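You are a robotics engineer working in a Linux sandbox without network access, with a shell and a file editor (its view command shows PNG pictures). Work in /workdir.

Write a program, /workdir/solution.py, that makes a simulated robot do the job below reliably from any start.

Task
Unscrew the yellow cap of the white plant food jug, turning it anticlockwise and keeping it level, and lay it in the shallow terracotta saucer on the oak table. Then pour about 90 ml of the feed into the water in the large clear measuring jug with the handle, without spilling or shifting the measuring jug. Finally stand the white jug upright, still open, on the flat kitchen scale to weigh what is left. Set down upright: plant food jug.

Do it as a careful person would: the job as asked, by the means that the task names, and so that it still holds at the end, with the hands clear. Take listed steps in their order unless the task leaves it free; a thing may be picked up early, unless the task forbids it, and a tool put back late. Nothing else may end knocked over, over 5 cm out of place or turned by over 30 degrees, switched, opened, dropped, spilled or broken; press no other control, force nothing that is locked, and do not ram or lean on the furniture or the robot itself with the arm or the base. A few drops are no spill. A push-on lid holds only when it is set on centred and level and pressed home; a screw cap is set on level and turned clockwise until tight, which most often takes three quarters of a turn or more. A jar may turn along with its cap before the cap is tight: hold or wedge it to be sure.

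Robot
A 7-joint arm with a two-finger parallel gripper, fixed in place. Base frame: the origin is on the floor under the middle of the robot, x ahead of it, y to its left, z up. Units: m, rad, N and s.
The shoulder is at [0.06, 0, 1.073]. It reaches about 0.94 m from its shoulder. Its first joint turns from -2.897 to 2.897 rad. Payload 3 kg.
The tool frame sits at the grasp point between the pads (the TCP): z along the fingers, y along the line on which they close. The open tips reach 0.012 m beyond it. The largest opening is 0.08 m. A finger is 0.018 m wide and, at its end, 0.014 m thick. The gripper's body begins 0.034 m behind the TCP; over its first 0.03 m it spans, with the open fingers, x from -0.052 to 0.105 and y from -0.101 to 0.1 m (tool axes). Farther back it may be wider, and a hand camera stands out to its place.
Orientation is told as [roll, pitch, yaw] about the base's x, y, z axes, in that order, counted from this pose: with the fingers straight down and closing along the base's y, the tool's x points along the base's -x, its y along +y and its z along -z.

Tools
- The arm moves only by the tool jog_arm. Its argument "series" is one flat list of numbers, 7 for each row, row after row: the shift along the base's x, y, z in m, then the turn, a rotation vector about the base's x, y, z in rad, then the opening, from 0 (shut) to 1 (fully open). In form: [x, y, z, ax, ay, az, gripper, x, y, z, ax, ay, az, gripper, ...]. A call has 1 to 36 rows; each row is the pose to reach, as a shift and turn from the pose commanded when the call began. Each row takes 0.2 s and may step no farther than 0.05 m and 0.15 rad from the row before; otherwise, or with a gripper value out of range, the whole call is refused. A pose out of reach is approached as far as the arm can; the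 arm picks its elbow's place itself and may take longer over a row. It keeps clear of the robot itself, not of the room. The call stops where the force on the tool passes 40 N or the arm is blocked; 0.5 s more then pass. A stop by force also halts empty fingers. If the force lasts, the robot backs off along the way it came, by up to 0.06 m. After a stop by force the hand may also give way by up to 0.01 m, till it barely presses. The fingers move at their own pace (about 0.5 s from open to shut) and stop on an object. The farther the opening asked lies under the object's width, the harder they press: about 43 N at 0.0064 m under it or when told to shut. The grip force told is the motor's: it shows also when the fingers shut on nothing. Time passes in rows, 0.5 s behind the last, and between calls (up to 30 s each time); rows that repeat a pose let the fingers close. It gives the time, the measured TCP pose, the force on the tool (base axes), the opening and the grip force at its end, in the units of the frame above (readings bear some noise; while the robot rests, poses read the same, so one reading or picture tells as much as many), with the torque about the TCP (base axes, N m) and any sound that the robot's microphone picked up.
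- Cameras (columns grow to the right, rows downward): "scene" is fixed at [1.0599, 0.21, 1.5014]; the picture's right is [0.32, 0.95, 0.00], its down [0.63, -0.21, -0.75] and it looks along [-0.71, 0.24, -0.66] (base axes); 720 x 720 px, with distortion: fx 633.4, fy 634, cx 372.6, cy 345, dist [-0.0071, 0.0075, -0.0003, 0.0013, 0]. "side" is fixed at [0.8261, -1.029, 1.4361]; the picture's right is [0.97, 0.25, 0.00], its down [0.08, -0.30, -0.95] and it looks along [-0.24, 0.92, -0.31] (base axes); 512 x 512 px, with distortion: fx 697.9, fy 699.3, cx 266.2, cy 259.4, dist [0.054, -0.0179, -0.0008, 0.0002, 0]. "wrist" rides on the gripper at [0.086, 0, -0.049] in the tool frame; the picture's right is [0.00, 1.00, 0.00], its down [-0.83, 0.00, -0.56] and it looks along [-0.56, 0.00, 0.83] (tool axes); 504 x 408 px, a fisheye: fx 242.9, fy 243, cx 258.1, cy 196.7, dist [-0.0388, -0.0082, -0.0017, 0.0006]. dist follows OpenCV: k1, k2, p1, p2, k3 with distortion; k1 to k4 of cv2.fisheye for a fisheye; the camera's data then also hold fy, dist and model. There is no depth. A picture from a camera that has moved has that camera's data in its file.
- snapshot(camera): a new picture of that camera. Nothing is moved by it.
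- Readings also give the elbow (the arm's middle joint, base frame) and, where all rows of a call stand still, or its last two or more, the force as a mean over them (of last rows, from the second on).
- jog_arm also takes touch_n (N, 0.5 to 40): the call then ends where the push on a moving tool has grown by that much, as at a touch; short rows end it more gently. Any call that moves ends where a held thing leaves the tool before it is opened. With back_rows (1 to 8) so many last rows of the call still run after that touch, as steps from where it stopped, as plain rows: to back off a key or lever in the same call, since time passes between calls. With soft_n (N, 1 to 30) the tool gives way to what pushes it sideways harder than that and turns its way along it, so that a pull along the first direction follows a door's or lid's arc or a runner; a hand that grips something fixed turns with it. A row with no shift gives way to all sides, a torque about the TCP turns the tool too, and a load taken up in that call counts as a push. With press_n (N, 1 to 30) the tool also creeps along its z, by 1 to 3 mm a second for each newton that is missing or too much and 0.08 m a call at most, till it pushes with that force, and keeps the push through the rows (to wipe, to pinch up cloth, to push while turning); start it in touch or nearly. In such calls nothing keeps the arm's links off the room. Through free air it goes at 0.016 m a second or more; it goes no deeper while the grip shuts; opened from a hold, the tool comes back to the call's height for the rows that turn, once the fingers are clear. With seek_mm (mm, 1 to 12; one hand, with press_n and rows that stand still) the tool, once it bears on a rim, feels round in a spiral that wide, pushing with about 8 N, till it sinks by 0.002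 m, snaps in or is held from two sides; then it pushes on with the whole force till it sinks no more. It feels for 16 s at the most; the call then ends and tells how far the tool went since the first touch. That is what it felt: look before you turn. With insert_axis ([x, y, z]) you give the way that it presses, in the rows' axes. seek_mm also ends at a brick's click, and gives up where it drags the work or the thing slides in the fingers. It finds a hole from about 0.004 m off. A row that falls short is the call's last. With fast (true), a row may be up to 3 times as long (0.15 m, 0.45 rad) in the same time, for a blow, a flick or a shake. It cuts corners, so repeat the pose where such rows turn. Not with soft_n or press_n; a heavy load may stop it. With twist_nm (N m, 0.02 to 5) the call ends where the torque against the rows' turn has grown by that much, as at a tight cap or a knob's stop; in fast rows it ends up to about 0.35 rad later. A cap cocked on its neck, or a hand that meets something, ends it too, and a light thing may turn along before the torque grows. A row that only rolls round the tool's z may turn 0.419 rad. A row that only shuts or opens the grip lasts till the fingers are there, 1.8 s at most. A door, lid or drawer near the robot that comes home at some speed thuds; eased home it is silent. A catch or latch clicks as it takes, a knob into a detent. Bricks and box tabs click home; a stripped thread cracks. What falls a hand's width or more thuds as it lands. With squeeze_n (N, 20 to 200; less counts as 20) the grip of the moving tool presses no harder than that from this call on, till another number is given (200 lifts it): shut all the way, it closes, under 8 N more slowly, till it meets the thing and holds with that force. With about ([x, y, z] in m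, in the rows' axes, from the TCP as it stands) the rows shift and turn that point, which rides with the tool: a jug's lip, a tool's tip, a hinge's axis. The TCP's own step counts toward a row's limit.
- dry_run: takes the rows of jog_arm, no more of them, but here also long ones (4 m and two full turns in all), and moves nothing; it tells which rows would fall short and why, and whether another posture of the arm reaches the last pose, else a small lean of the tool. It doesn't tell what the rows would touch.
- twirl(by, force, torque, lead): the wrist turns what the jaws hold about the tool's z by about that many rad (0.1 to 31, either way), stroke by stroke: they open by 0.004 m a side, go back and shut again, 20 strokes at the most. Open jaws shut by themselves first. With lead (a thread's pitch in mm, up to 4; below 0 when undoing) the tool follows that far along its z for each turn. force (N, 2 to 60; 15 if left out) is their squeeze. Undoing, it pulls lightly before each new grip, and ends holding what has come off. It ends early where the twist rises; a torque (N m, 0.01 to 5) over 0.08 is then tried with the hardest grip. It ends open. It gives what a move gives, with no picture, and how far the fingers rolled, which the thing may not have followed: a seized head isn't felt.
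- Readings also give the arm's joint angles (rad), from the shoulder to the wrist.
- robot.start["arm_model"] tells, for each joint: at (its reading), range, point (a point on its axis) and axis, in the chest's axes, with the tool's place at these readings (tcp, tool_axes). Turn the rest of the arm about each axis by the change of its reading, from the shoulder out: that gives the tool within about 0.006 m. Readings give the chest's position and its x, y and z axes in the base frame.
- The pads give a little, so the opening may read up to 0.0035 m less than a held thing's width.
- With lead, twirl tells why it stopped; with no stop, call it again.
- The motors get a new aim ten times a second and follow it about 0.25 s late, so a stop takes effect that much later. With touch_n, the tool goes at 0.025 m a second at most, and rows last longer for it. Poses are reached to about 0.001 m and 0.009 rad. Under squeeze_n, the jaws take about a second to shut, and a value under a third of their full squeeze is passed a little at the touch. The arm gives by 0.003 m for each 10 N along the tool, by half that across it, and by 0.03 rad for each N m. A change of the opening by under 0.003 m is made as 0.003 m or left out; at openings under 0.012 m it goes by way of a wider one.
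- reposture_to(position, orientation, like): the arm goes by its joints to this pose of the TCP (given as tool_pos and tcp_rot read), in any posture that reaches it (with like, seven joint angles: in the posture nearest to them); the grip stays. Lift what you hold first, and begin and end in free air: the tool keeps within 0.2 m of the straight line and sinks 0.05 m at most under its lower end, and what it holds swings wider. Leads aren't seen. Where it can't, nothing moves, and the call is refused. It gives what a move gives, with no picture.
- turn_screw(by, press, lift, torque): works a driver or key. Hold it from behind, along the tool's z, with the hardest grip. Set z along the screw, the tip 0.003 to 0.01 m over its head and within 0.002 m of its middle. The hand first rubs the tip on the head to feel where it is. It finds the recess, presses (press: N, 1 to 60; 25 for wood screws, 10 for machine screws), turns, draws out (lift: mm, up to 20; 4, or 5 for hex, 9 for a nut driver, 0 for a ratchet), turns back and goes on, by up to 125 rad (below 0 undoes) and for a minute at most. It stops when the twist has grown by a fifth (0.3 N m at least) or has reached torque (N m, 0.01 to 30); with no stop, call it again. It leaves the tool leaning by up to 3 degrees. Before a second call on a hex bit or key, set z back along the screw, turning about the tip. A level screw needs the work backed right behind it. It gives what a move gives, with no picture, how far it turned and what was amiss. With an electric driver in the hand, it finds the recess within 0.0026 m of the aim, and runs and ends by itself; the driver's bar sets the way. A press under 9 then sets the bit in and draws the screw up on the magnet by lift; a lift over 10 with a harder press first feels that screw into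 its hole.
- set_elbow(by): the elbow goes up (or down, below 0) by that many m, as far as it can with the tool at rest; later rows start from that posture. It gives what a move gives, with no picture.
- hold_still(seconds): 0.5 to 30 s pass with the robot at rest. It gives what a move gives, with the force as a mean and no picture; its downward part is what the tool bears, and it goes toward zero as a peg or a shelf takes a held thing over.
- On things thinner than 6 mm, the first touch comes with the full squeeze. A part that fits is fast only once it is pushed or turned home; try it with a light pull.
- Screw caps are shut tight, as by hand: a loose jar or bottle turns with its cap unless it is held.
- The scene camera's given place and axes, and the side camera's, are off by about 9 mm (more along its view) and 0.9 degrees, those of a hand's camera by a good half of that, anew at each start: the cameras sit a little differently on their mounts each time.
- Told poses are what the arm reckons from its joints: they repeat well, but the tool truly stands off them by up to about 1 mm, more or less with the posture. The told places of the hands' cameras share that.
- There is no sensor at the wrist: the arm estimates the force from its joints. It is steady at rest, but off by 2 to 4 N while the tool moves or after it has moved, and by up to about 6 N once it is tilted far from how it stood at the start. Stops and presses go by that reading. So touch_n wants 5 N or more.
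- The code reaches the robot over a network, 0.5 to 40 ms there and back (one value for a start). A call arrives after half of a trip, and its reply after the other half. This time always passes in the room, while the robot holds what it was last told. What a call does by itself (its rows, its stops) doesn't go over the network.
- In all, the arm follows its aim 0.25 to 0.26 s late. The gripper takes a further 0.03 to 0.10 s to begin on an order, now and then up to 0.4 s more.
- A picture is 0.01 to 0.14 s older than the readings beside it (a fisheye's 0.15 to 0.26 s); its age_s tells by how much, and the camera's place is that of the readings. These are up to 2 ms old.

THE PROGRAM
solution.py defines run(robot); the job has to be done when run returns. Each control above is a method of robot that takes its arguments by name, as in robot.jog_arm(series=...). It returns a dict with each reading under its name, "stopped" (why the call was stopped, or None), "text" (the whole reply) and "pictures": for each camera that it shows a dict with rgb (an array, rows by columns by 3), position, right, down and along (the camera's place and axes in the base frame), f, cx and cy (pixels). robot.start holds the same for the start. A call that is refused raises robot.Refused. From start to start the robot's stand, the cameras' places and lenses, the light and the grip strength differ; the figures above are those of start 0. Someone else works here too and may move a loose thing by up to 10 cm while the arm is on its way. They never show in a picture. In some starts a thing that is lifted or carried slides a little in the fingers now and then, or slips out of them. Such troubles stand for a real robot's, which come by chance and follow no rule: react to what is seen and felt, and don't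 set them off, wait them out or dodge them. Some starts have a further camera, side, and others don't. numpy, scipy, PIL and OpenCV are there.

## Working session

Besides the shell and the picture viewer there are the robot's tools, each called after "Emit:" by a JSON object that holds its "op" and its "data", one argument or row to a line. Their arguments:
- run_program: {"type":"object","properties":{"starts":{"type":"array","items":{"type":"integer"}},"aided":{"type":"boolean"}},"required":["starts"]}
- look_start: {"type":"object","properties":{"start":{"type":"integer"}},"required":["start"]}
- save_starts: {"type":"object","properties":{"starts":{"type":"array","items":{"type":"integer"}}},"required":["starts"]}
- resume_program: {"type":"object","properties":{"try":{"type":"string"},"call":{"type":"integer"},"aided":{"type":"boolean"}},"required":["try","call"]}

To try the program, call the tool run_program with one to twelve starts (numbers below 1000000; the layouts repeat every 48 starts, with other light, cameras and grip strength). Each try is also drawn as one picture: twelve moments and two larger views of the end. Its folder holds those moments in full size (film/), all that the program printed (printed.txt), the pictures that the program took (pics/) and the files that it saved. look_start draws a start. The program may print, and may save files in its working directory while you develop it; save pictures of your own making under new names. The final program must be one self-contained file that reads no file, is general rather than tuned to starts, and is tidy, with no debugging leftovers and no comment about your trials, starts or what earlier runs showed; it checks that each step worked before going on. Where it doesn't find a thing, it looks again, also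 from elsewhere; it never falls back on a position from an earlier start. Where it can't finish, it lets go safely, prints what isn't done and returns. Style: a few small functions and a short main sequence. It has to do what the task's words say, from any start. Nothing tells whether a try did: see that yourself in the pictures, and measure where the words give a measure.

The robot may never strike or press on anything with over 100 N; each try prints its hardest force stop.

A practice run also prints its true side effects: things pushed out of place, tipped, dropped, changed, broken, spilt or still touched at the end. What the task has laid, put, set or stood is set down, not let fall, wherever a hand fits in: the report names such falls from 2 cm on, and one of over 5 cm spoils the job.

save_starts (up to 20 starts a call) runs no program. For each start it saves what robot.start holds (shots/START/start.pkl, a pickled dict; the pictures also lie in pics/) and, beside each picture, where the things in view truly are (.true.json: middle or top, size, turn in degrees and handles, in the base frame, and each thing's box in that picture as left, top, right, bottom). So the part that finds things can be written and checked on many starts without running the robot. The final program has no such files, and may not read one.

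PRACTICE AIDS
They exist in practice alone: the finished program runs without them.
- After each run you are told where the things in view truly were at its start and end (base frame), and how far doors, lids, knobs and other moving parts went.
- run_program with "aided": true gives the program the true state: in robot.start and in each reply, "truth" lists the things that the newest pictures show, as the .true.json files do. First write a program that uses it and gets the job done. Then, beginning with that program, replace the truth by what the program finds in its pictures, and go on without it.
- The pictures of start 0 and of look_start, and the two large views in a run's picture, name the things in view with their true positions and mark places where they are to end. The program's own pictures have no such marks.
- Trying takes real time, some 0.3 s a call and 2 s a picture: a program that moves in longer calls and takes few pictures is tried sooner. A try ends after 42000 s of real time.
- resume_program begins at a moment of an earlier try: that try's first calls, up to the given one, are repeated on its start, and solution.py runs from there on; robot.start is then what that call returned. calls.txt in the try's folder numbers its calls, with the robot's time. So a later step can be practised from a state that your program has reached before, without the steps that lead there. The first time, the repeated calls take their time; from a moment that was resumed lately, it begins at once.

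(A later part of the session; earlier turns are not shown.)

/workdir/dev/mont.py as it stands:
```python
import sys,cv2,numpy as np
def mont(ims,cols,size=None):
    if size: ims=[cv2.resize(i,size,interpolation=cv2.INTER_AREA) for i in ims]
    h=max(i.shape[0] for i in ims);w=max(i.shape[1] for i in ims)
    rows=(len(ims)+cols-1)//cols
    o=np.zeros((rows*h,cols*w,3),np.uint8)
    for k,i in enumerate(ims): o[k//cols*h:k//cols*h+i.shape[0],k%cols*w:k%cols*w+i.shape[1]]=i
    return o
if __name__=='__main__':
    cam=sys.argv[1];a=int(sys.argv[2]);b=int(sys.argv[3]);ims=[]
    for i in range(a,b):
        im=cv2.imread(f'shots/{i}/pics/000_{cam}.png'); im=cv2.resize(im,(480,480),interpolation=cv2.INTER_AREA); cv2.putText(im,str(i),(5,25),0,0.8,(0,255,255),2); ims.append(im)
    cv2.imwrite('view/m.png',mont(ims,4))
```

View /workdir/view/a.png

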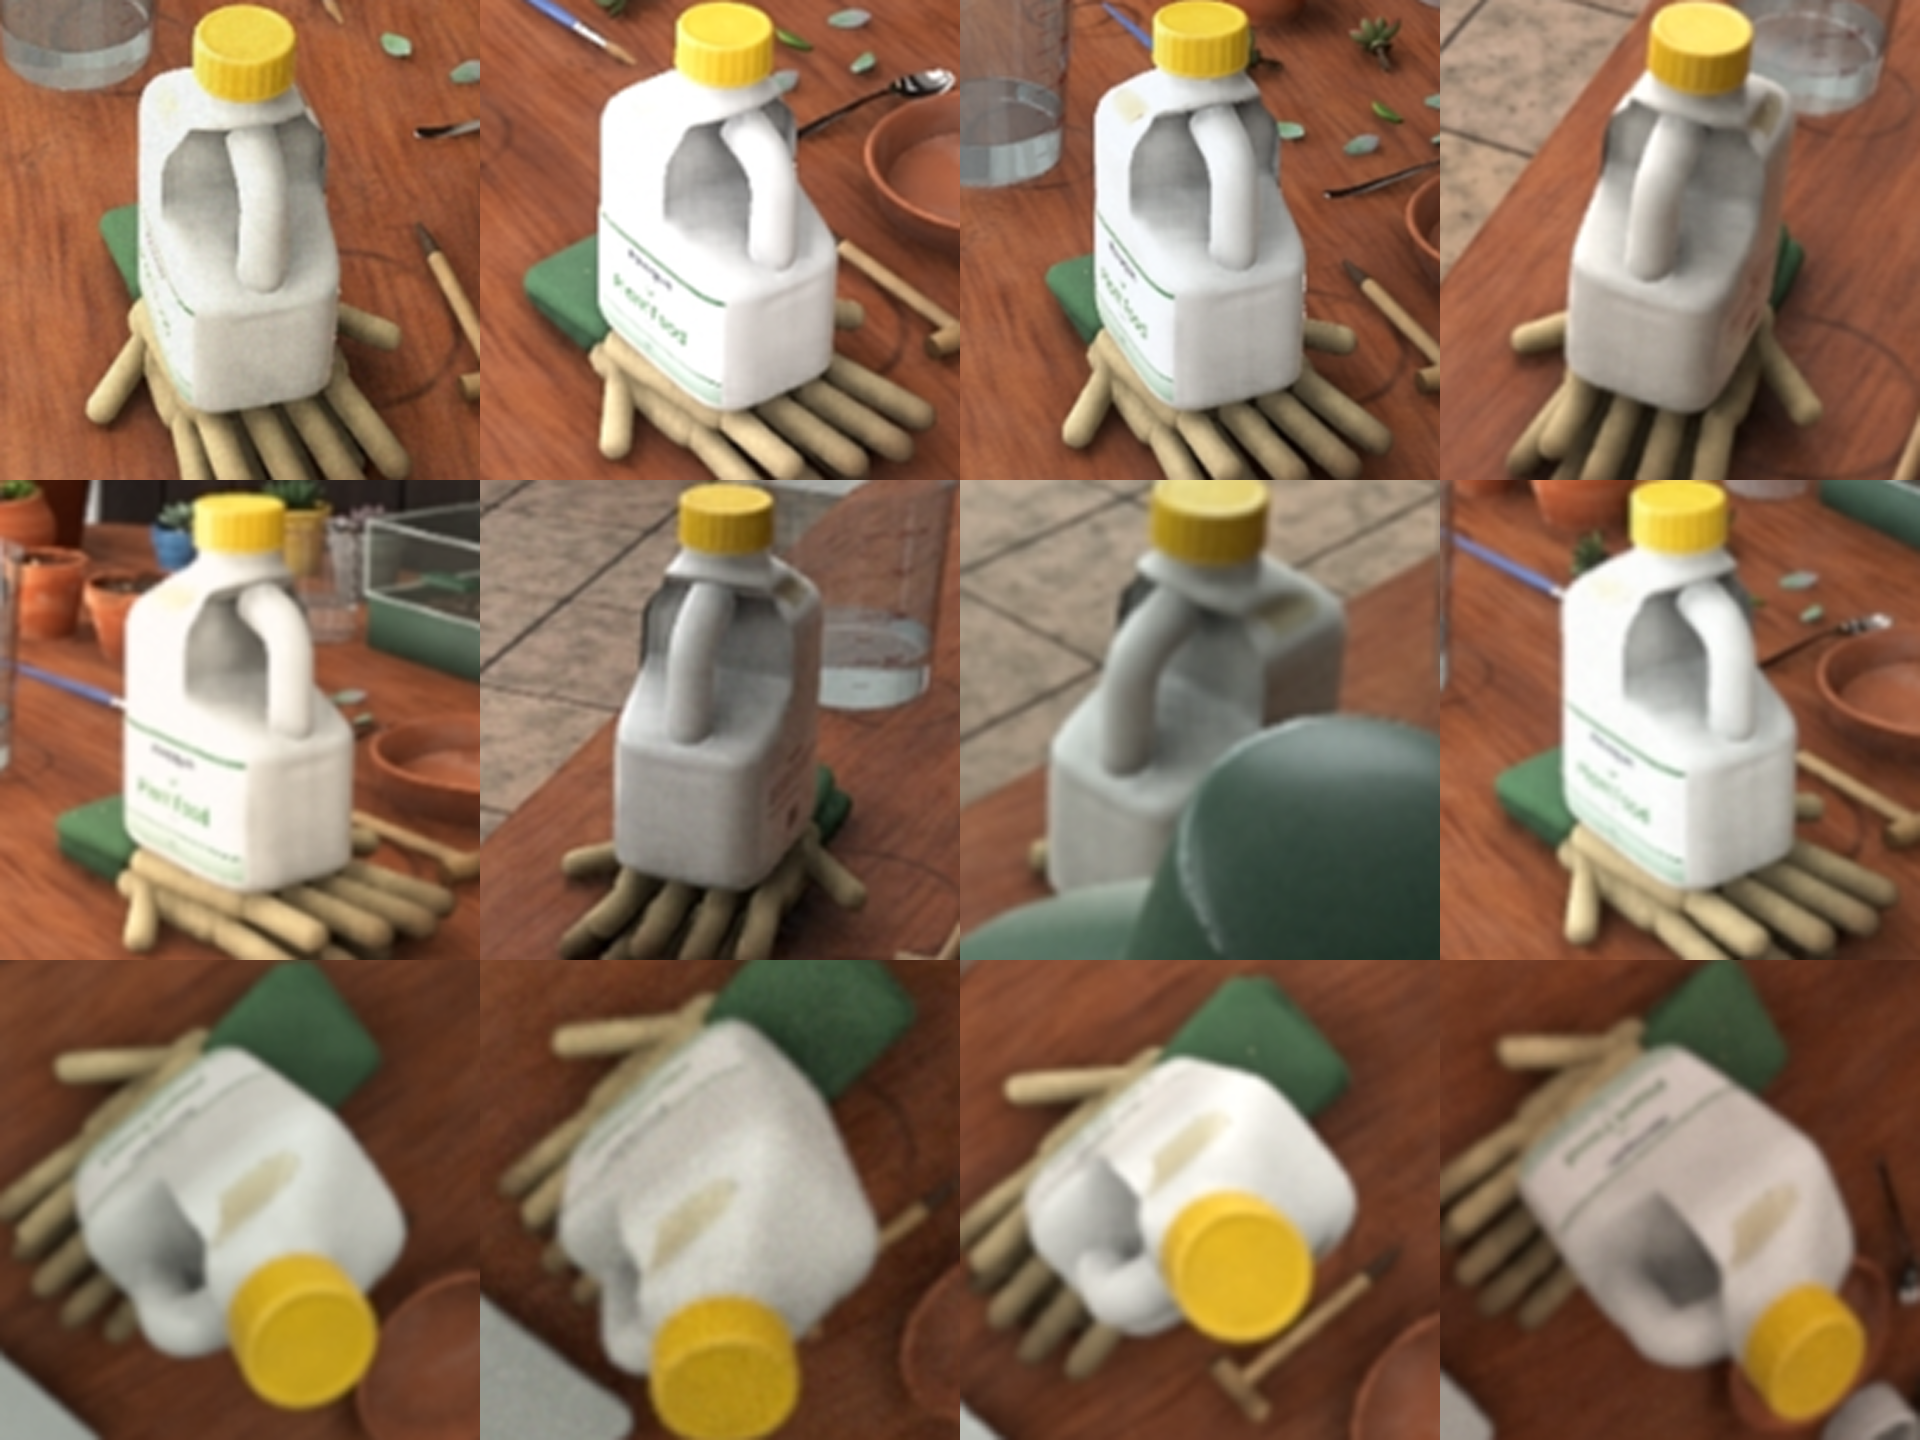

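View /workdir/view/m.png

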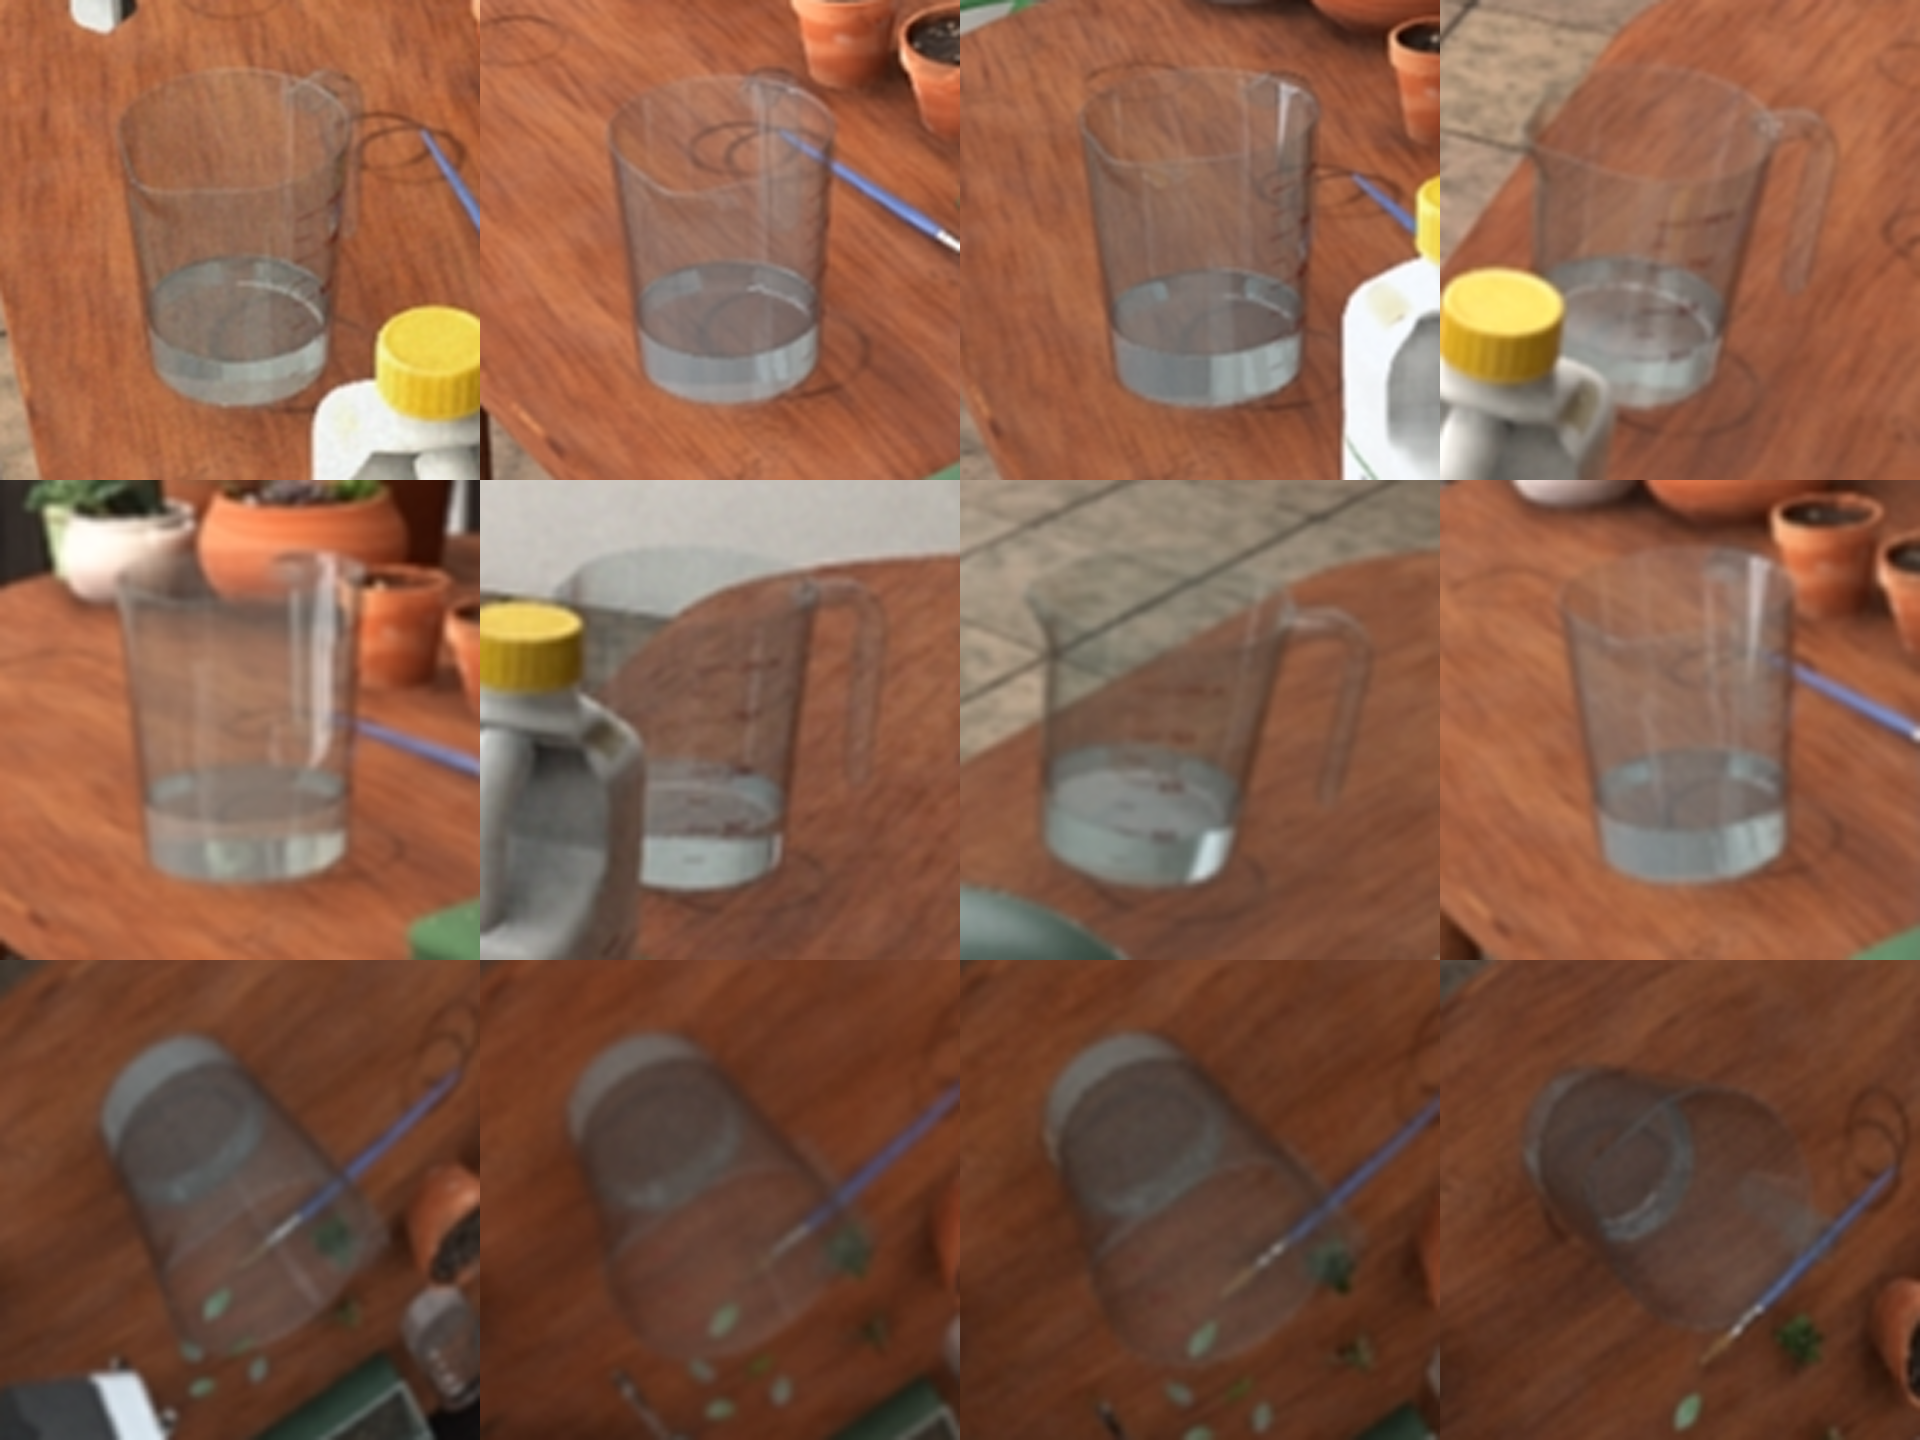

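```bash
cd /workdir; cat > dev/lib.py <<'E'
import numpy as np, cv2, pickle, time
from scipy.spatial.transform import Rotation as Rot
np.set_printoptions(precision=4, suppress=True, linewidth=200)
R0 = np.diag([-1., 1., -1.])
def Rz(a): return Rot.from_rotvec([0,0,a]).as_matrix()
def Ry(a): return Rot.from_rotvec([0,a,0]).as_matrix()
def hand(yaw, pitch=0.0): return Rz(yaw) @ Ry(pitch) @ R0
def rot_of(r): return Rot.from_euler('xyz', r['tcp_rot']).as_matrix() @ R0
D=np.radians
class Arm:
    def __init__(s, robot):
        s.robot=robot; s.r=robot.start; s.grip=1.0; s.log=[]
        s.truth={}; s.note(robot.start); s.sync()
    def note(s,r):
        if 'tool_pos' in r: s.r=r
        for t in r.get('truth',[]) or []: s.truth[t['name']]=t
        s.log.append(r)
        return r
    def sync(s): s.p=np.array(s.r['tool_pos']); s.R=rot_of(s.r)
    def rows(s, poses, **kw):
        for k in range(0,len(poses),36):
            ch=poses[k:k+36]; ser=[]
            for p,R in ch: ser+= list(p-s.p)+list(Rot.from_matrix(R@s.R.T).as_rotvec())+[s.grip]
            r=s.note(s.robot.jog_arm(series=[float(x) for x in ser],**kw))
            if r['stopped']: print('STOPPED',r['stopped']); s.sync(); return r
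            s.p,s.R=ch[-1]
        return r
    def path(s,p,R,step=0.04,turn=0.12):
        p=s.p if p is None else np.array(p,float); R=s.R if R is None else R
        w=Rot.from_matrix(R@s.R.T).as_rotvec()
        n=max(1,int(np.ceil(max(np.linalg.norm(p-s.p)/step,np.linalg.norm(w)/turn))))
        return [(s.p+(p-s.p)*k/n, Rot.from_rotvec(w*k/n).as_matrix()@s.R) for k in range(1,n+1)]
    def move(s,p=None,R=None,step=0.04,turn=0.12,**kw): return s.rows(s.path(p,R,step,turn),**kw)
    def jaws(s,g,n=4,**kw): s.grip=g; return s.rows([(s.p,s.R)]*n,**kw)
    def snap(s,c):
        r=s.note(s.robot.snapshot(camera=c)); return r['pictures'][c]
    def show(s,tag=''):
        r=s.r; print(tag,'t',r['t'],'p',r['tool_pos'],'rot',r['tcp_rot'],'F',r['ft_force'],'T',r['wrist_torque'],'op',r['opening'],r['grasp_force'],'q',r['joint angles'])
    def dump(s): pickle.dump(s.log,open('log.pkl','wb'))
E
cat > dev/e1.py <<'E'
def run(robot):
    a=Arm(robot); print(robot.start['truth'])
    J=np.array(a.truth['plant food jug']['centre'])
    r=a.move([J[0]-0.05,J[1]-0.05,1.15],hand(D(45))); print(r['text'], r.keys(), r['pictures'].keys())
    a.snap('wrist')
    a.move([J[0]+0.05,J[1]+0.05,1.10],hand(D(45))); a.snap('wrist')
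    a.move([J[0]+0.2,J[1]-0.15,0.95],hand(D(45))); a.snap('wrist')
    a.move([J[0],J[1],1.05],hand(D(-30))); a.snap('wrist')
    a.move([J[0],J[1],0.933],None,step=0.02); a.show('down'); a.snap('wrist')
    r=a.jaws(0.0); print(r['text'])
    for k in range(1,9):
        r=a.move(None,hand(D(-30+5*k)),turn=0.05); a.show('turn%d'%k)
        r=a.note(robot.snapshot(camera='scene')); print([(t['name'],t['centre'],t['yaw']) for t in r['truth'] if t['name'] in('lid','plant food jug')])
    print(r['text'])
    a.jaws(1.0); a.move([J[0],J[1],1.05]); a.dump()
E
cat dev/lib.py dev/e1.py > solution.py
```

```text
(no output)
```

Emit:
{"op": "run_program", "data": {
  "starts": [0],
  "aided": true
}}

```text
start 0: the program ran to its end; ended at 22 s after 29 calls; force stops 0; side effects: none; picture: runs/004_start0/film.png
truly, at the start (base frame, m): plant food jug middle [0.46, 0.531, 0.845], turned -45.0 degrees; measuring jug middle [0.235, 0.743, 0.792], turned 85.0 degrees; kitchen scale pan top [0.663, 0.38, 0.738], turned -45.0 degrees; lid middle [0.46, 0.531, 0.931], turned -45.0 degrees
truly, at the end (base frame, m): plant food jug middle [0.459, 0.532, 0.845], turned -6.0 degrees; measuring jug middle [0.235, 0.743, 0.792], turned 85.0 degrees; kitchen scale pan top [0.663, 0.38, 0.738], turned -45.0 degrees; lid middle [0.459, 0.532, 0.931], turned -6.0 degrees; right work glove middle [0.477, 0.546, 0.744], turned -38.0 degrees; left work glove middle [0.443, 0.52, 0.728], turned -45.0 degrees; wooden dibber middle [0.542, 0.638, 0.726], turned -45.0 degrees; plant saucer middle [0.594, 0.735, 0.734], turned -45.0 degrees; kitchen scale middle [0.651, 0.368, 0.729], turned -45.0 degrees; teaspoon middle [0.509, 0.806, 0.727], turned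 40.0 degrees; kitchen scale tare button middle [0.629, 0.268, 0.739], slid to -0.0 (shut 0.0, open 0.002); leaf cutting middle [0.46, 0.833, 0.723], turned 52.0 degrees; leaf cutting middle [0.409, 0.834, 0.723], turned -28.0 degrees
truly, parts that move: kitchen scale tare button slides from 0 (shut) to 2 (open) mm: -0 at the start, -0 to -0 on the way, -0 at the end
22]
ft_force: [0.0, 0.3, -2.5]
mean force: [0.12, 0.42, -2.37]
wrist_torque: [-0.05, 0.13, 0.09]
opening: 0.0476
grasp_force: 42.9
joint angles: [0.946, 0.497, -0.024, 1.735, 0.017, 0.909, 1.436]
elbow: [0.1919, 0.1801, 1.3109]
joints allow a turn about the tool's z of: [0.698, -5.585]
chest position: [-0.0002, 0.0001, 1.073]
chest axes: [[1.0, 0.0, 0.0], [0.0, 1.0, 0.0], [0.0, 0.0, 1.0]]
turn1 t 12.4 p [0.4603, 0.5306, 0.933] rot [-0.001, 0.0, -0.443] F [-1.3, -0.5, -1.6] T [0.03, 0.0, 0.02] op 0.0476 42.8 q [0.935, 0.497, -0.012, 1.735, 0.007, 0.909, 1.363]
[('plant food jug', [0.46, 0.53, 0.845], -41.0), ('lid', [0.46, 0.531, 0.931], -40.0)]
turn2 t 13.4 p [0.4601, 0.5314, 0.9331] rot [-0.002, 0.0, -0.358] F [0.2, -1.0, -1.5] T [0.14, 0.03, -0.17] op 0.0476 43.6 q [0.923, 0.499, 0.002, 1.731, -0.002, 0.911, 1.285]
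[('plant food jug', [0.46, 0.531, 0.845], -36.0), ('lid', [0.46, 0.531, 0.931], -36.0)]
turn3 t 14.3 p [0.4602, 0.5314, 0.9331] rot [0.0, 0.0, -0.27] F [1.8, -0.5, -1.5] T [0.07, 0.23, -0.28] op 0.0476 42.6 q [0.911, 0.499, 0.017, 1.733, -0.01, 0.909, 1.203]
[('plant food jug', [0.46, 0.531, 0.845], -31.0), ('lid', [0.46, 0.531, 0.931], -31.0)]
turn4 t 15.2 p [0.4602, 0.5315, 0.9331] rot [0.002, 0.0, -0.183] F [1.7, 0.9, -3.4] T [-0.03, 0.23, -0.11] op 0.0476 43.2 q [0.897, 0.499, 0.031, 1.733, -0.019, 0.908, 1.121]
[('plant food jug', [0.46, 0.531, 0.845], -26.0), ('lid', [0.46, 0.531, 0.931], -26.0)]
turn5 t 16.2 p [0.4603, 0.5313, 0.9331] rot [0.0, -0.002, -0.094] F [1.8, 1.0, -2.2] T [-0.06, 0.28, -0.02] op 0.0476 42.8 q [0.885, 0.499, 0.045, 1.733, -0.03, 0.909, 1.038]
[('plant food jug', [0.46, 0.531, 0.845], -21.0), ('lid', [0.46, 0.531, 0.931], -21.0)]
turn6 t 17.1 p [0.4596, 0.5311, 0.9332] rot [0.004, -0.002, -0.01] F [0.0, 0.1, -0.5] T [0.16, 0.17, -0.05] op 0.0476 43.1 q [0.871, 0.496, 0.061, 1.74, -0.037, 0.902, 0.956]
[('plant food jug', [0.459, 0.531, 0.845], -16.0), ('lid', [0.459, 0.531, 0.931], -16.0)]
turn7 t 18.1 p [0.4599, 0.5313, 0.9332] rot [-0.004, 0.0, 0.079] F [-1.0, -0.6, -2.4] T [0.03, -0.04, -0.03] op 0.0476 42.3 q [0.86, 0.501, 0.075, 1.731, -0.049, 0.913, 0.876]
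[('plant food jug', [0.46, 0.531, 0.845], -11.0), ('lid', [0.46, 0.531, 0.931], -11.0)]
turn8 t 19.0 p [0.4596, 0.5319, 0.9332] rot [0.0, -0.002, 0.164] F [0.8, -0.1, -3.5] T [0.15, 0.13, -0.06] op 0.0476 42.9 q [0.846, 0.501, 0.091, 1.733, -0.058, 0.909, 0.798]
[('plant food jug', [0.459, 0.531, 0.845], -6.0), ('lid', [0.459, 0.532, 0.931], -6.0)]
taken
```

```bash
cd /workdir; ls runs/004_start0 runs/004_start0/*/; head -c 3500 runs/004_start0/printed.txt; cat runs/004_start0/calls.txt | cut -c1-200
```

```text
runs/004_start0:
calls.txt
film
film.png
log.pkl
pics
printed.txt
solution.py

runs/004_start0/film/:
00_0s.png
01_6s.png
02_12s.png
03_12s.png
04_13s.png
05_14s.png
06_15s.png
07_16s.png
08_17s.png
09_18s.png
10_19s.png
11_22s.png

runs/004_start0/pics/:
000_scene.json
000_scene.png
000_side.json
000_side.png
000_wrist.json
000_wrist.png
002_wrist.json
002_wrist.png
004_wrist.json
004_wrist.png
007_wrist.json
007_wrist.png
009_wrist.json
009_wrist.png
011_wrist.json
011_wrist.png
015_scene.json
015_scene.png
017_scene.json
017_scene.png
019_scene.json
019_scene.png
021_scene.json
021_scene.png
023_scene.json
023_scene.png
025_scene.json
025_scene.png
027_scene.json
027_scene.png
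029_scene.json
029_scene.png
[{'name': 'plant food jug', 'centre': [0.46, 0.531, 0.845], 'size': [0.119, 0.083, 0.187], 'yaw': -45.0, 'tilt': 0, 'foot_top_z': [0.751, 0.939], 'handles': [[0.491, 0.5, 0.859]]}, {'name': 'measuring jug', 'centre': [0.235, 0.743, 0.792], 'size': [0.173, 0.12, 0.145], 'yaw': 85.0, 'tilt': 0, 'foot_top_z': [0.72, 0.865], 'handles': [[0.242, 0.823, 0.8]]}, {'name': 'kitchen scale pan', 'top': [0.663, 0.38, 0.738], 'size': [0.146, 0.14], 'yaw': -45.0}, {'name': 'lid', 'centre': [0.46, 0.531, 0.931], 'size': [0.048, 0.048, 0.022], 'yaw': -45.0, 'tilt': 0, 'foot_top_z': [0.92, 0.942]}]
t: 1.9
tool_pos: [0.4095, 0.481, 1.1505]
tcp_rot: [-0.004, 0.002, 0.791]
ft_force: [-0.9, 0.6, -0.5]
wrist_torque: [0.08, -0.16, 0.21]
opening: 0.08
grasp_force: 0.2
joint angles: [0.787, 0.106, 0.166, 1.731, -0.021, 1.307, 0.166]
elbow: [0.131, 0.091, 1.379]
joints allow a turn about the tool's z of: [1.92, -3.84]
chest position: [-0.0003, -0.0, 1.073]
chest axes: [[1.0, 0.0, 0.0001], [0.0, 1.0, 0.0001], [-0.0001, -0.0001, 1.0]] dict_keys(['stopped', 'text', 't', 'tool_pos', 'tcp_rot', 'ft_force', 'wrist_torque', 'opening', 'grasp_force', 'joint angles', 'elbow', "joints allow a turn about the tool's z of", 'chest position', 'chest axes', 'truth', 'pictures']) dict_keys([])
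down t 10.0 p [0.4604, 0.5314, 0.9327] rot [0.0, 0.002, -0.522] F [0.8, 0.7, -2.0] T [-0.05, 0.19, 0.05] op 0.08 0.1 q [0.946, 0.499, -0.024, 1.733, 0.017, 0.909, 1.436]
t: 11.5
tool_pos: [0.4602, 0.531, 0.9331]
tcp_rot: [0.0, 0.002, -0.522]
ft_force: [0.0, 0.3, -2.5]
mean force: [0.12, 0.42, -2.37]
wrist_torque: [-0.05, 0.13, 0.09]
opening: 0.0476
grasp_force: 42.9
joint angles: [0.946, 0.497, -0.024, 1.735, 0.017, 0.909, 1.436]
elbow: [0.1919, 0.1801, 1.3109]
joints allow a turn about the tool's z of: [0.698, -5.585]
chest position: [-0.0002, 0.0001, 1.073]
chest axes: [[1.0, 0.0, 0.0], [0.0, 1.0, 0.0], [0.0, 0.0, 1.0]]
turn1 t 12.4 p [0.4603, 0.5306, 0.933] rot [-0.001, 0.0, -0.443] F [-1.3, -0.5, -1.6] T [0.03, 0.0, 0.02] op 0.0476 42.8 q [0.935, 0.497, -0.012, 1.735, 0.007, 0.909, 1.363]
[('plant food jug', [0.46, 0.53, 0.845], -41.0), ('lid', [0.46, 0.531, 0.931], -40.0)]
turn2 t 13.4 p [0.4601, 0.5314, 0.9331] rot [-0.002, 0.0, -0.358] F [0.2, -1.0, -1.5] T [0.14, 0.03, -0.17] op 0.0476 43.6 q [0.923, 0.499, 0.002, 1.731, -0.002, 0.911, 1.285]
[('plant food jug', [0.46, 0.531, 0.845], -36.0), ('lid', [0.46, 0.531, 0.931], -36.0)]
turn3 t 14.3 p [0.4602, 0.5314, 0.9331] rot [0.0, 0.0, -0.27] F [1.8, -0.5, -1.5] T [0.07, 0.23, -0.28] op 0.0476 42.6 q [0.911, 0.499, 0.017, 1.733, -0.01, 0.909, 1.203]
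[('plant food jug', [0.46, 0.531, 0.845], -31.0), ('lid', [0.46, 0.531, 0.931], -31.0)]
turn4 t 15.2 p [0.4602, 0.5315, 0.9331] rot [0.002, 0.0, -0.183] F [1.7, 0.9, -3.4] T [-0.03, 0.23, -0.11] op 0.0476 43.2 q [0.897, 0.499, 0.031, 1.733, -0.019, 0.908, 1.121]
[('plant food jug', [0.46, 0.531, 0.845], -26.0), ('lid', [0.46, 0.531, 0.931], -26.0)]
turn5 t 16.2 p [0.4603, 0.5313, 0.9331] rot [0.0, -0.002, -0.094] F [1.8, 1.0, -2.2] T [-0.06, 0.28, -0.02] op 0.0476 42.8 q [0.885, 0.499, 0.045, 1.733, -0.03, 0.909, 1.038]
[('plant food jug', [0.46, 0.531, 0.845], -21.0), ('lid', [0.46, 0.531, 0.931], -21.0)]
turn6 t 17.1 p [0.4596, 0.5311, 0.9332] rot [0.004, -0.002, -0.01] F [0.0, 0.1, -0.5] T [0.16, 0.17, -0.05] op 0.0476 43.1 q [0.871, 0.496, 0.061, 1.74, -0.037, 0.902, 0.956]
[('plant food jug', [0.459, 0.531, 0.845], -16.0), ('lid', [0.459, 0.531, 0.931], -16.0)]
turn7 t 18.1 p [0.45991 1.9 s jog_arm
2 1.9 s snapshot
3 3.4 s jog_arm
4 3.4 s snapshot
5 5.5 s jog_arm
6 5.5 s snapshot
7 8.3 s jog_arm
8 8.3 s snapshot
9 10.0 s jog_arm
10 10.0 s snapshot
11 11.5 s jog_arm
12 12.4 s jog_arm
13 12.4 s snapshot
14 13.4 s jog_arm
15 13.4 s snapshot
16 14.3 s jog_arm
17 14.3 s snapshot
18 15.2 s jog_arm
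19 15.3 s snapshot
20 16.2 s jog_arm
21 16.2 s snapshot
22 17.1 s jog_arm
23 17.1 s snapshot
24 18.1 s jog_arm
25 18.1 s snapshot
26 19.0 s jog_arm
27 19.0 s snapshot
28 20.5 s jog_arm
29 21.6 s jog_arm
```

View /workdir/runs/004_start0/film.png

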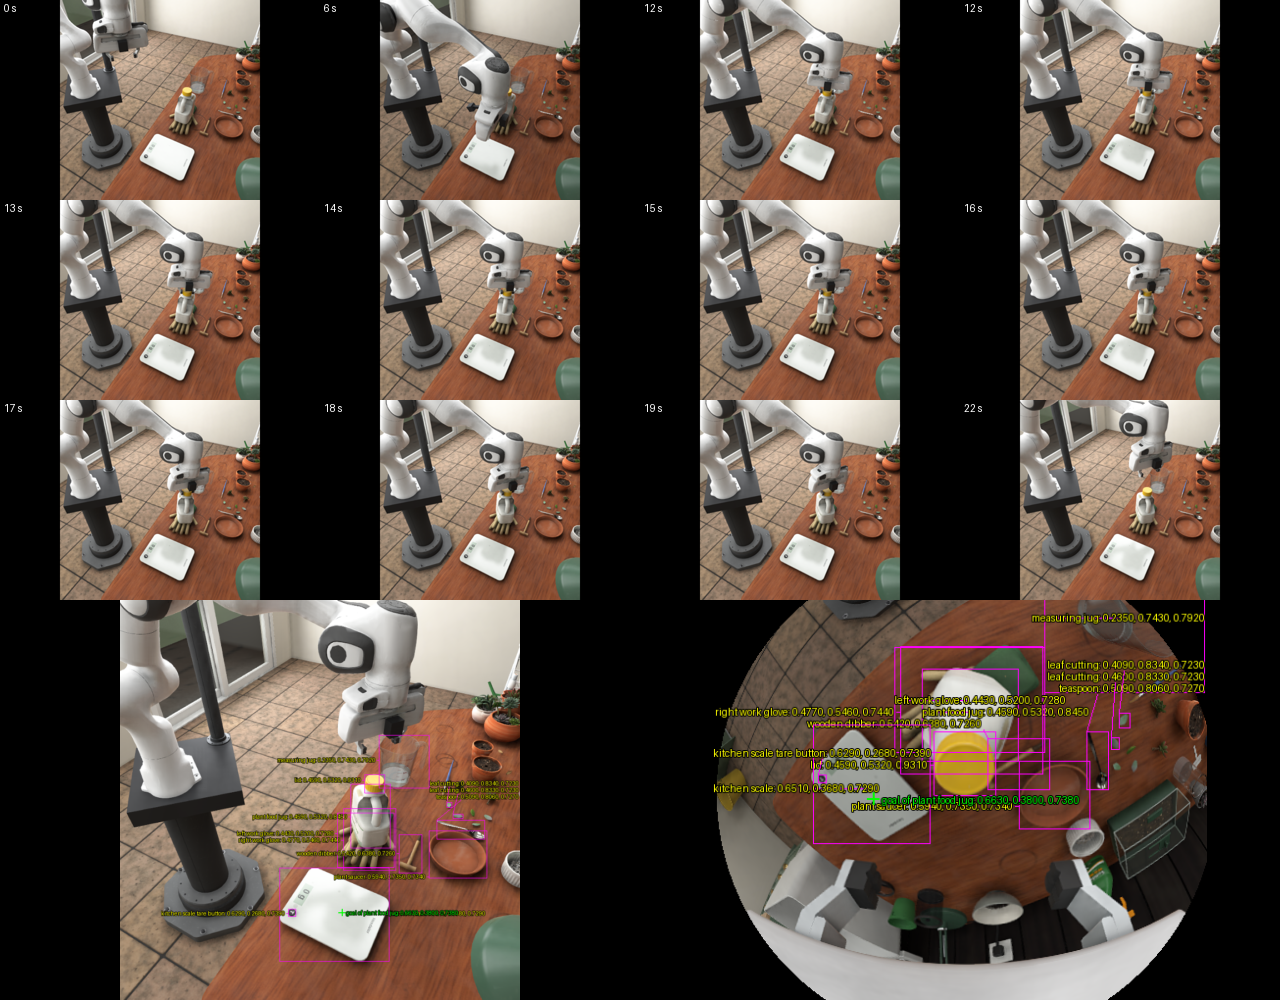

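```bash
cd /workdir; cat > dev/e2.py <<'E'
def tr(a):
    r=a.note(a.robot.snapshot(camera='wrist')); print('   ',[(t['name'],t['centre'],t['yaw'],t['tilt']) for t in r['truth'] if t['name'] in('lid','plant food jug','right work glove','left work glove')])
def run(robot):
    a=Arm(robot)
    J=np.array(a.truth['plant food jug']['centre'])
    a.move([J[0],J[1],1.05],hand(D(-30)))
    a.move([J[0],J[1],0.933],None,step=0.02); a.show('down')
    r=a.jaws(0.0); tr(a)
    r=a.jaws(0.0,n=10,press_n=25); print(r['text']); a.sync(); tr(a)
    for k in range(1,7):
        r=a.move(None,Rz(D(8))@a.R,turn=0.03,press_n=25); a.show('turn%d'%k); a.sync()
        tr(a)
    print(r['text'])
    a.jaws(1.0); a.move([J[0],J[1],1.05]); a.dump()
E
cat dev/lib.py dev/e2.py > solution.py; cat > dev/pm.py <<'E'
import sys,glob,cv2
from mont import mont
# pm.py cols scale files...
cols=int(sys.argv[1]); sc=float(sys.argv[2]); ims=[]
for f in sys.argv[3:]:
    im=cv2.imread(f); im=cv2.resize(im,None,fx=sc,fy=sc,interpolation=cv2.INTER_CUBIC if sc>1 else cv2.INTER_AREA); cv2.putText(im,f.split('/')[-1][:-4],(5,18),0,0.55,(0,255,255),1); ims.append(im)
cv2.imwrite('view/m.png',mont(ims,cols))
E
python3 dev/pm.py 3 1.25 runs/004_start0/pics/*wrist.png
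```

```text
(no output)
```

Emit:
{"op": "run_program", "data": {
  "starts": [0],
  "aided": true
}}

```text
start 0: the program ran to its end; ended at 20 s after 20 calls; force stops 0; side effects: glove left was pushed out of place; plant food was dropped, not set down; picture: runs/005_start0/film.png
truly, at the start (base frame, m): plant food jug middle [0.46, 0.531, 0.845], turned -45.0 degrees; measuring jug middle [0.235, 0.743, 0.792], turned 85.0 degrees; kitchen scale pan top [0.663, 0.38, 0.738], turned -45.0 degrees; lid middle [0.46, 0.531, 0.931], turned -45.0 degrees
truly, at the end (base frame, m): plant food jug middle [0.452, 0.544, 0.935], turned -25.0 degrees; measuring jug middle [0.235, 0.743, 0.792], turned 85.0 degrees; kitchen scale pan top [0.663, 0.38, 0.738], turned -45.0 degrees; lid middle [0.452, 0.543, 1.021], turned 2.0 degrees; right work glove middle [0.477, 0.546, 0.744], turned -38.0 degrees; left work glove middle [0.443, 0.52, 0.728], turned -45.0 degrees; wooden dibber middle [0.542, 0.638, 0.726], turned -45.0 degrees; kitchen scale middle [0.651, 0.368, 0.729], turned -45.0 degrees; plant saucer middle [0.594, 0.735, 0.734], turned -45.0 degrees; kitchen scale tare button middle [0.629, 0.268, 0.739], slid to -0.0 (shut 0.0, open 0.002); teaspoon middle [0.509, 0.806, 0.727], turned 40.0 degrees; leaf cutting middle [0.46, 0.833, 0.723], turned 52.0 degrees; leaf cutting middle [0.409, 0.834, 0.723], turned -28.0 degrees
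truly, parts that move: kitchen scale tare button slides from 0 (shut) to 2 (open) mm: -0 at the start, -0 to -0 on the way, -0 at the end
61, 0.532, 0.931], -38.0, 1), ('right work glove', [0.477, 0.546, 0.744], -38.0, 0), ('left work glove', [0.443, 0.52, 0.728], -45.0, 0)]
turn2 t 11.2 p [0.4624, 0.5327, 0.9331] rot [0.005, -0.007, -0.267] F [-0.6, -2.6, 23.2] T [-0.11, -0.1, -0.6] op 0.0472 42.7 q [0.731, 0.517, 0.22, 1.724, -0.143, 0.911, 1.278]
    [('plant food jug', [0.462, 0.531, 0.845], -31.0, 1), ('lid', [0.462, 0.533, 0.931], -31.0, 1), ('right work glove', [0.477, 0.546, 0.744], -38.0, 0), ('left work glove', [0.443, 0.52, 0.728], -45.0, 0)]
turn3 t 12.7 p [0.4626, 0.533, 0.9331] rot [0.005, -0.005, -0.128] F [-0.4, -0.7, 27.0] T [-0.28, -0.02, -0.36] op 0.0472 43.2 q [0.71, 0.52, 0.246, 1.723, -0.155, 0.911, 1.147]
    [('plant food jug', [0.463, 0.531, 0.845], -30.0, 1), ('lid', [0.462, 0.533, 0.931], -23.0, 1), ('right work glove', [0.477, 0.546, 0.744], -38.0, 0), ('left work glove', [0.443, 0.52, 0.728], -45.0, 0)]
turn4 t 14.2 p [0.4629, 0.5339, 0.933] rot [0.012, -0.005, 0.014] F [2.3, 0.4, 25.7] T [0.11, 0.35, -0.47] op 0.0472 43.0 q [0.688, 0.522, 0.271, 1.724, -0.168, 0.904, 1.011]
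    [('plant food jug', [0.463, 0.533, 0.845], -26.0, 1), ('lid', [0.462, 0.534, 0.931], -15.0, 1), ('right work glove', [0.477, 0.546, 0.744], -38.0, 0), ('left work glove', [0.443, 0.52, 0.728], -45.0, 0)]
turn5 t 15.7 p [0.4629, 0.5339, 0.9331] rot [0.014, -0.005, 0.164] F [1.9, -0.1, 27.2] T [0.26, 0.28, -0.22] op 0.0472 42.8 q [0.663, 0.525, 0.298, 1.724, -0.18, 0.906, 0.869]
    [('plant food jug', [0.462, 0.533, 0.845], -25.0, 1), ('lid', [0.462, 0.534, 0.931], -6.0, 1), ('right work glove', [0.477, 0.546, 0.744], -38.0, 0), ('left work glove', [0.443, 0.52, 0.728], -45.0, 0)]
turn6 t 17.2 p [0.4627, 0.5336, 0.9332] rot [0.016, -0.007, 0.309] F [2.4, 1.4, 27.0] T [0.3, 0.58, -0.06] op 0.0472 42.9 q [0.641, 0.527, 0.325, 1.728, -0.194, 0.904, 0.731]
    [('plant food jug', [0.462, 0.533, 0.845], -25.0, 0), ('lid', [0.462, 0.533, 0.931], 2.0, 1), ('right work glove', [0.477, 0.546, 0.744], -38.0, 0), ('left work glove', [0.443, 0.52, 0.728], -45.0, 0)]
t: 17.2
tool_pos: [0.4627, 0.5336, 0.9332]
tcp_rot: [0.016, -0.007, 0.309]
ft_force: [2.4, 1.4, 27.0]
wrist_torque: [0.3, 0.58, -0.06]
opening: 0.0472
grasp_force: 42.9
joint angles: [0.641, 0.527, 0.325, 1.728, -0.194, 0.904, 0.731]
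elbow: [0.226, 0.1561, 1.307]
joints allow a turn about the tool's z of: [1.92, -4.712]
chest position: [-0.0003, -0.0004, 1.0729]
chest axes: [[1.0, 0.0, 0.0004], [0.0, 1.0, 0.0004], [-0.0004, -0.0004, 1.0]]
```

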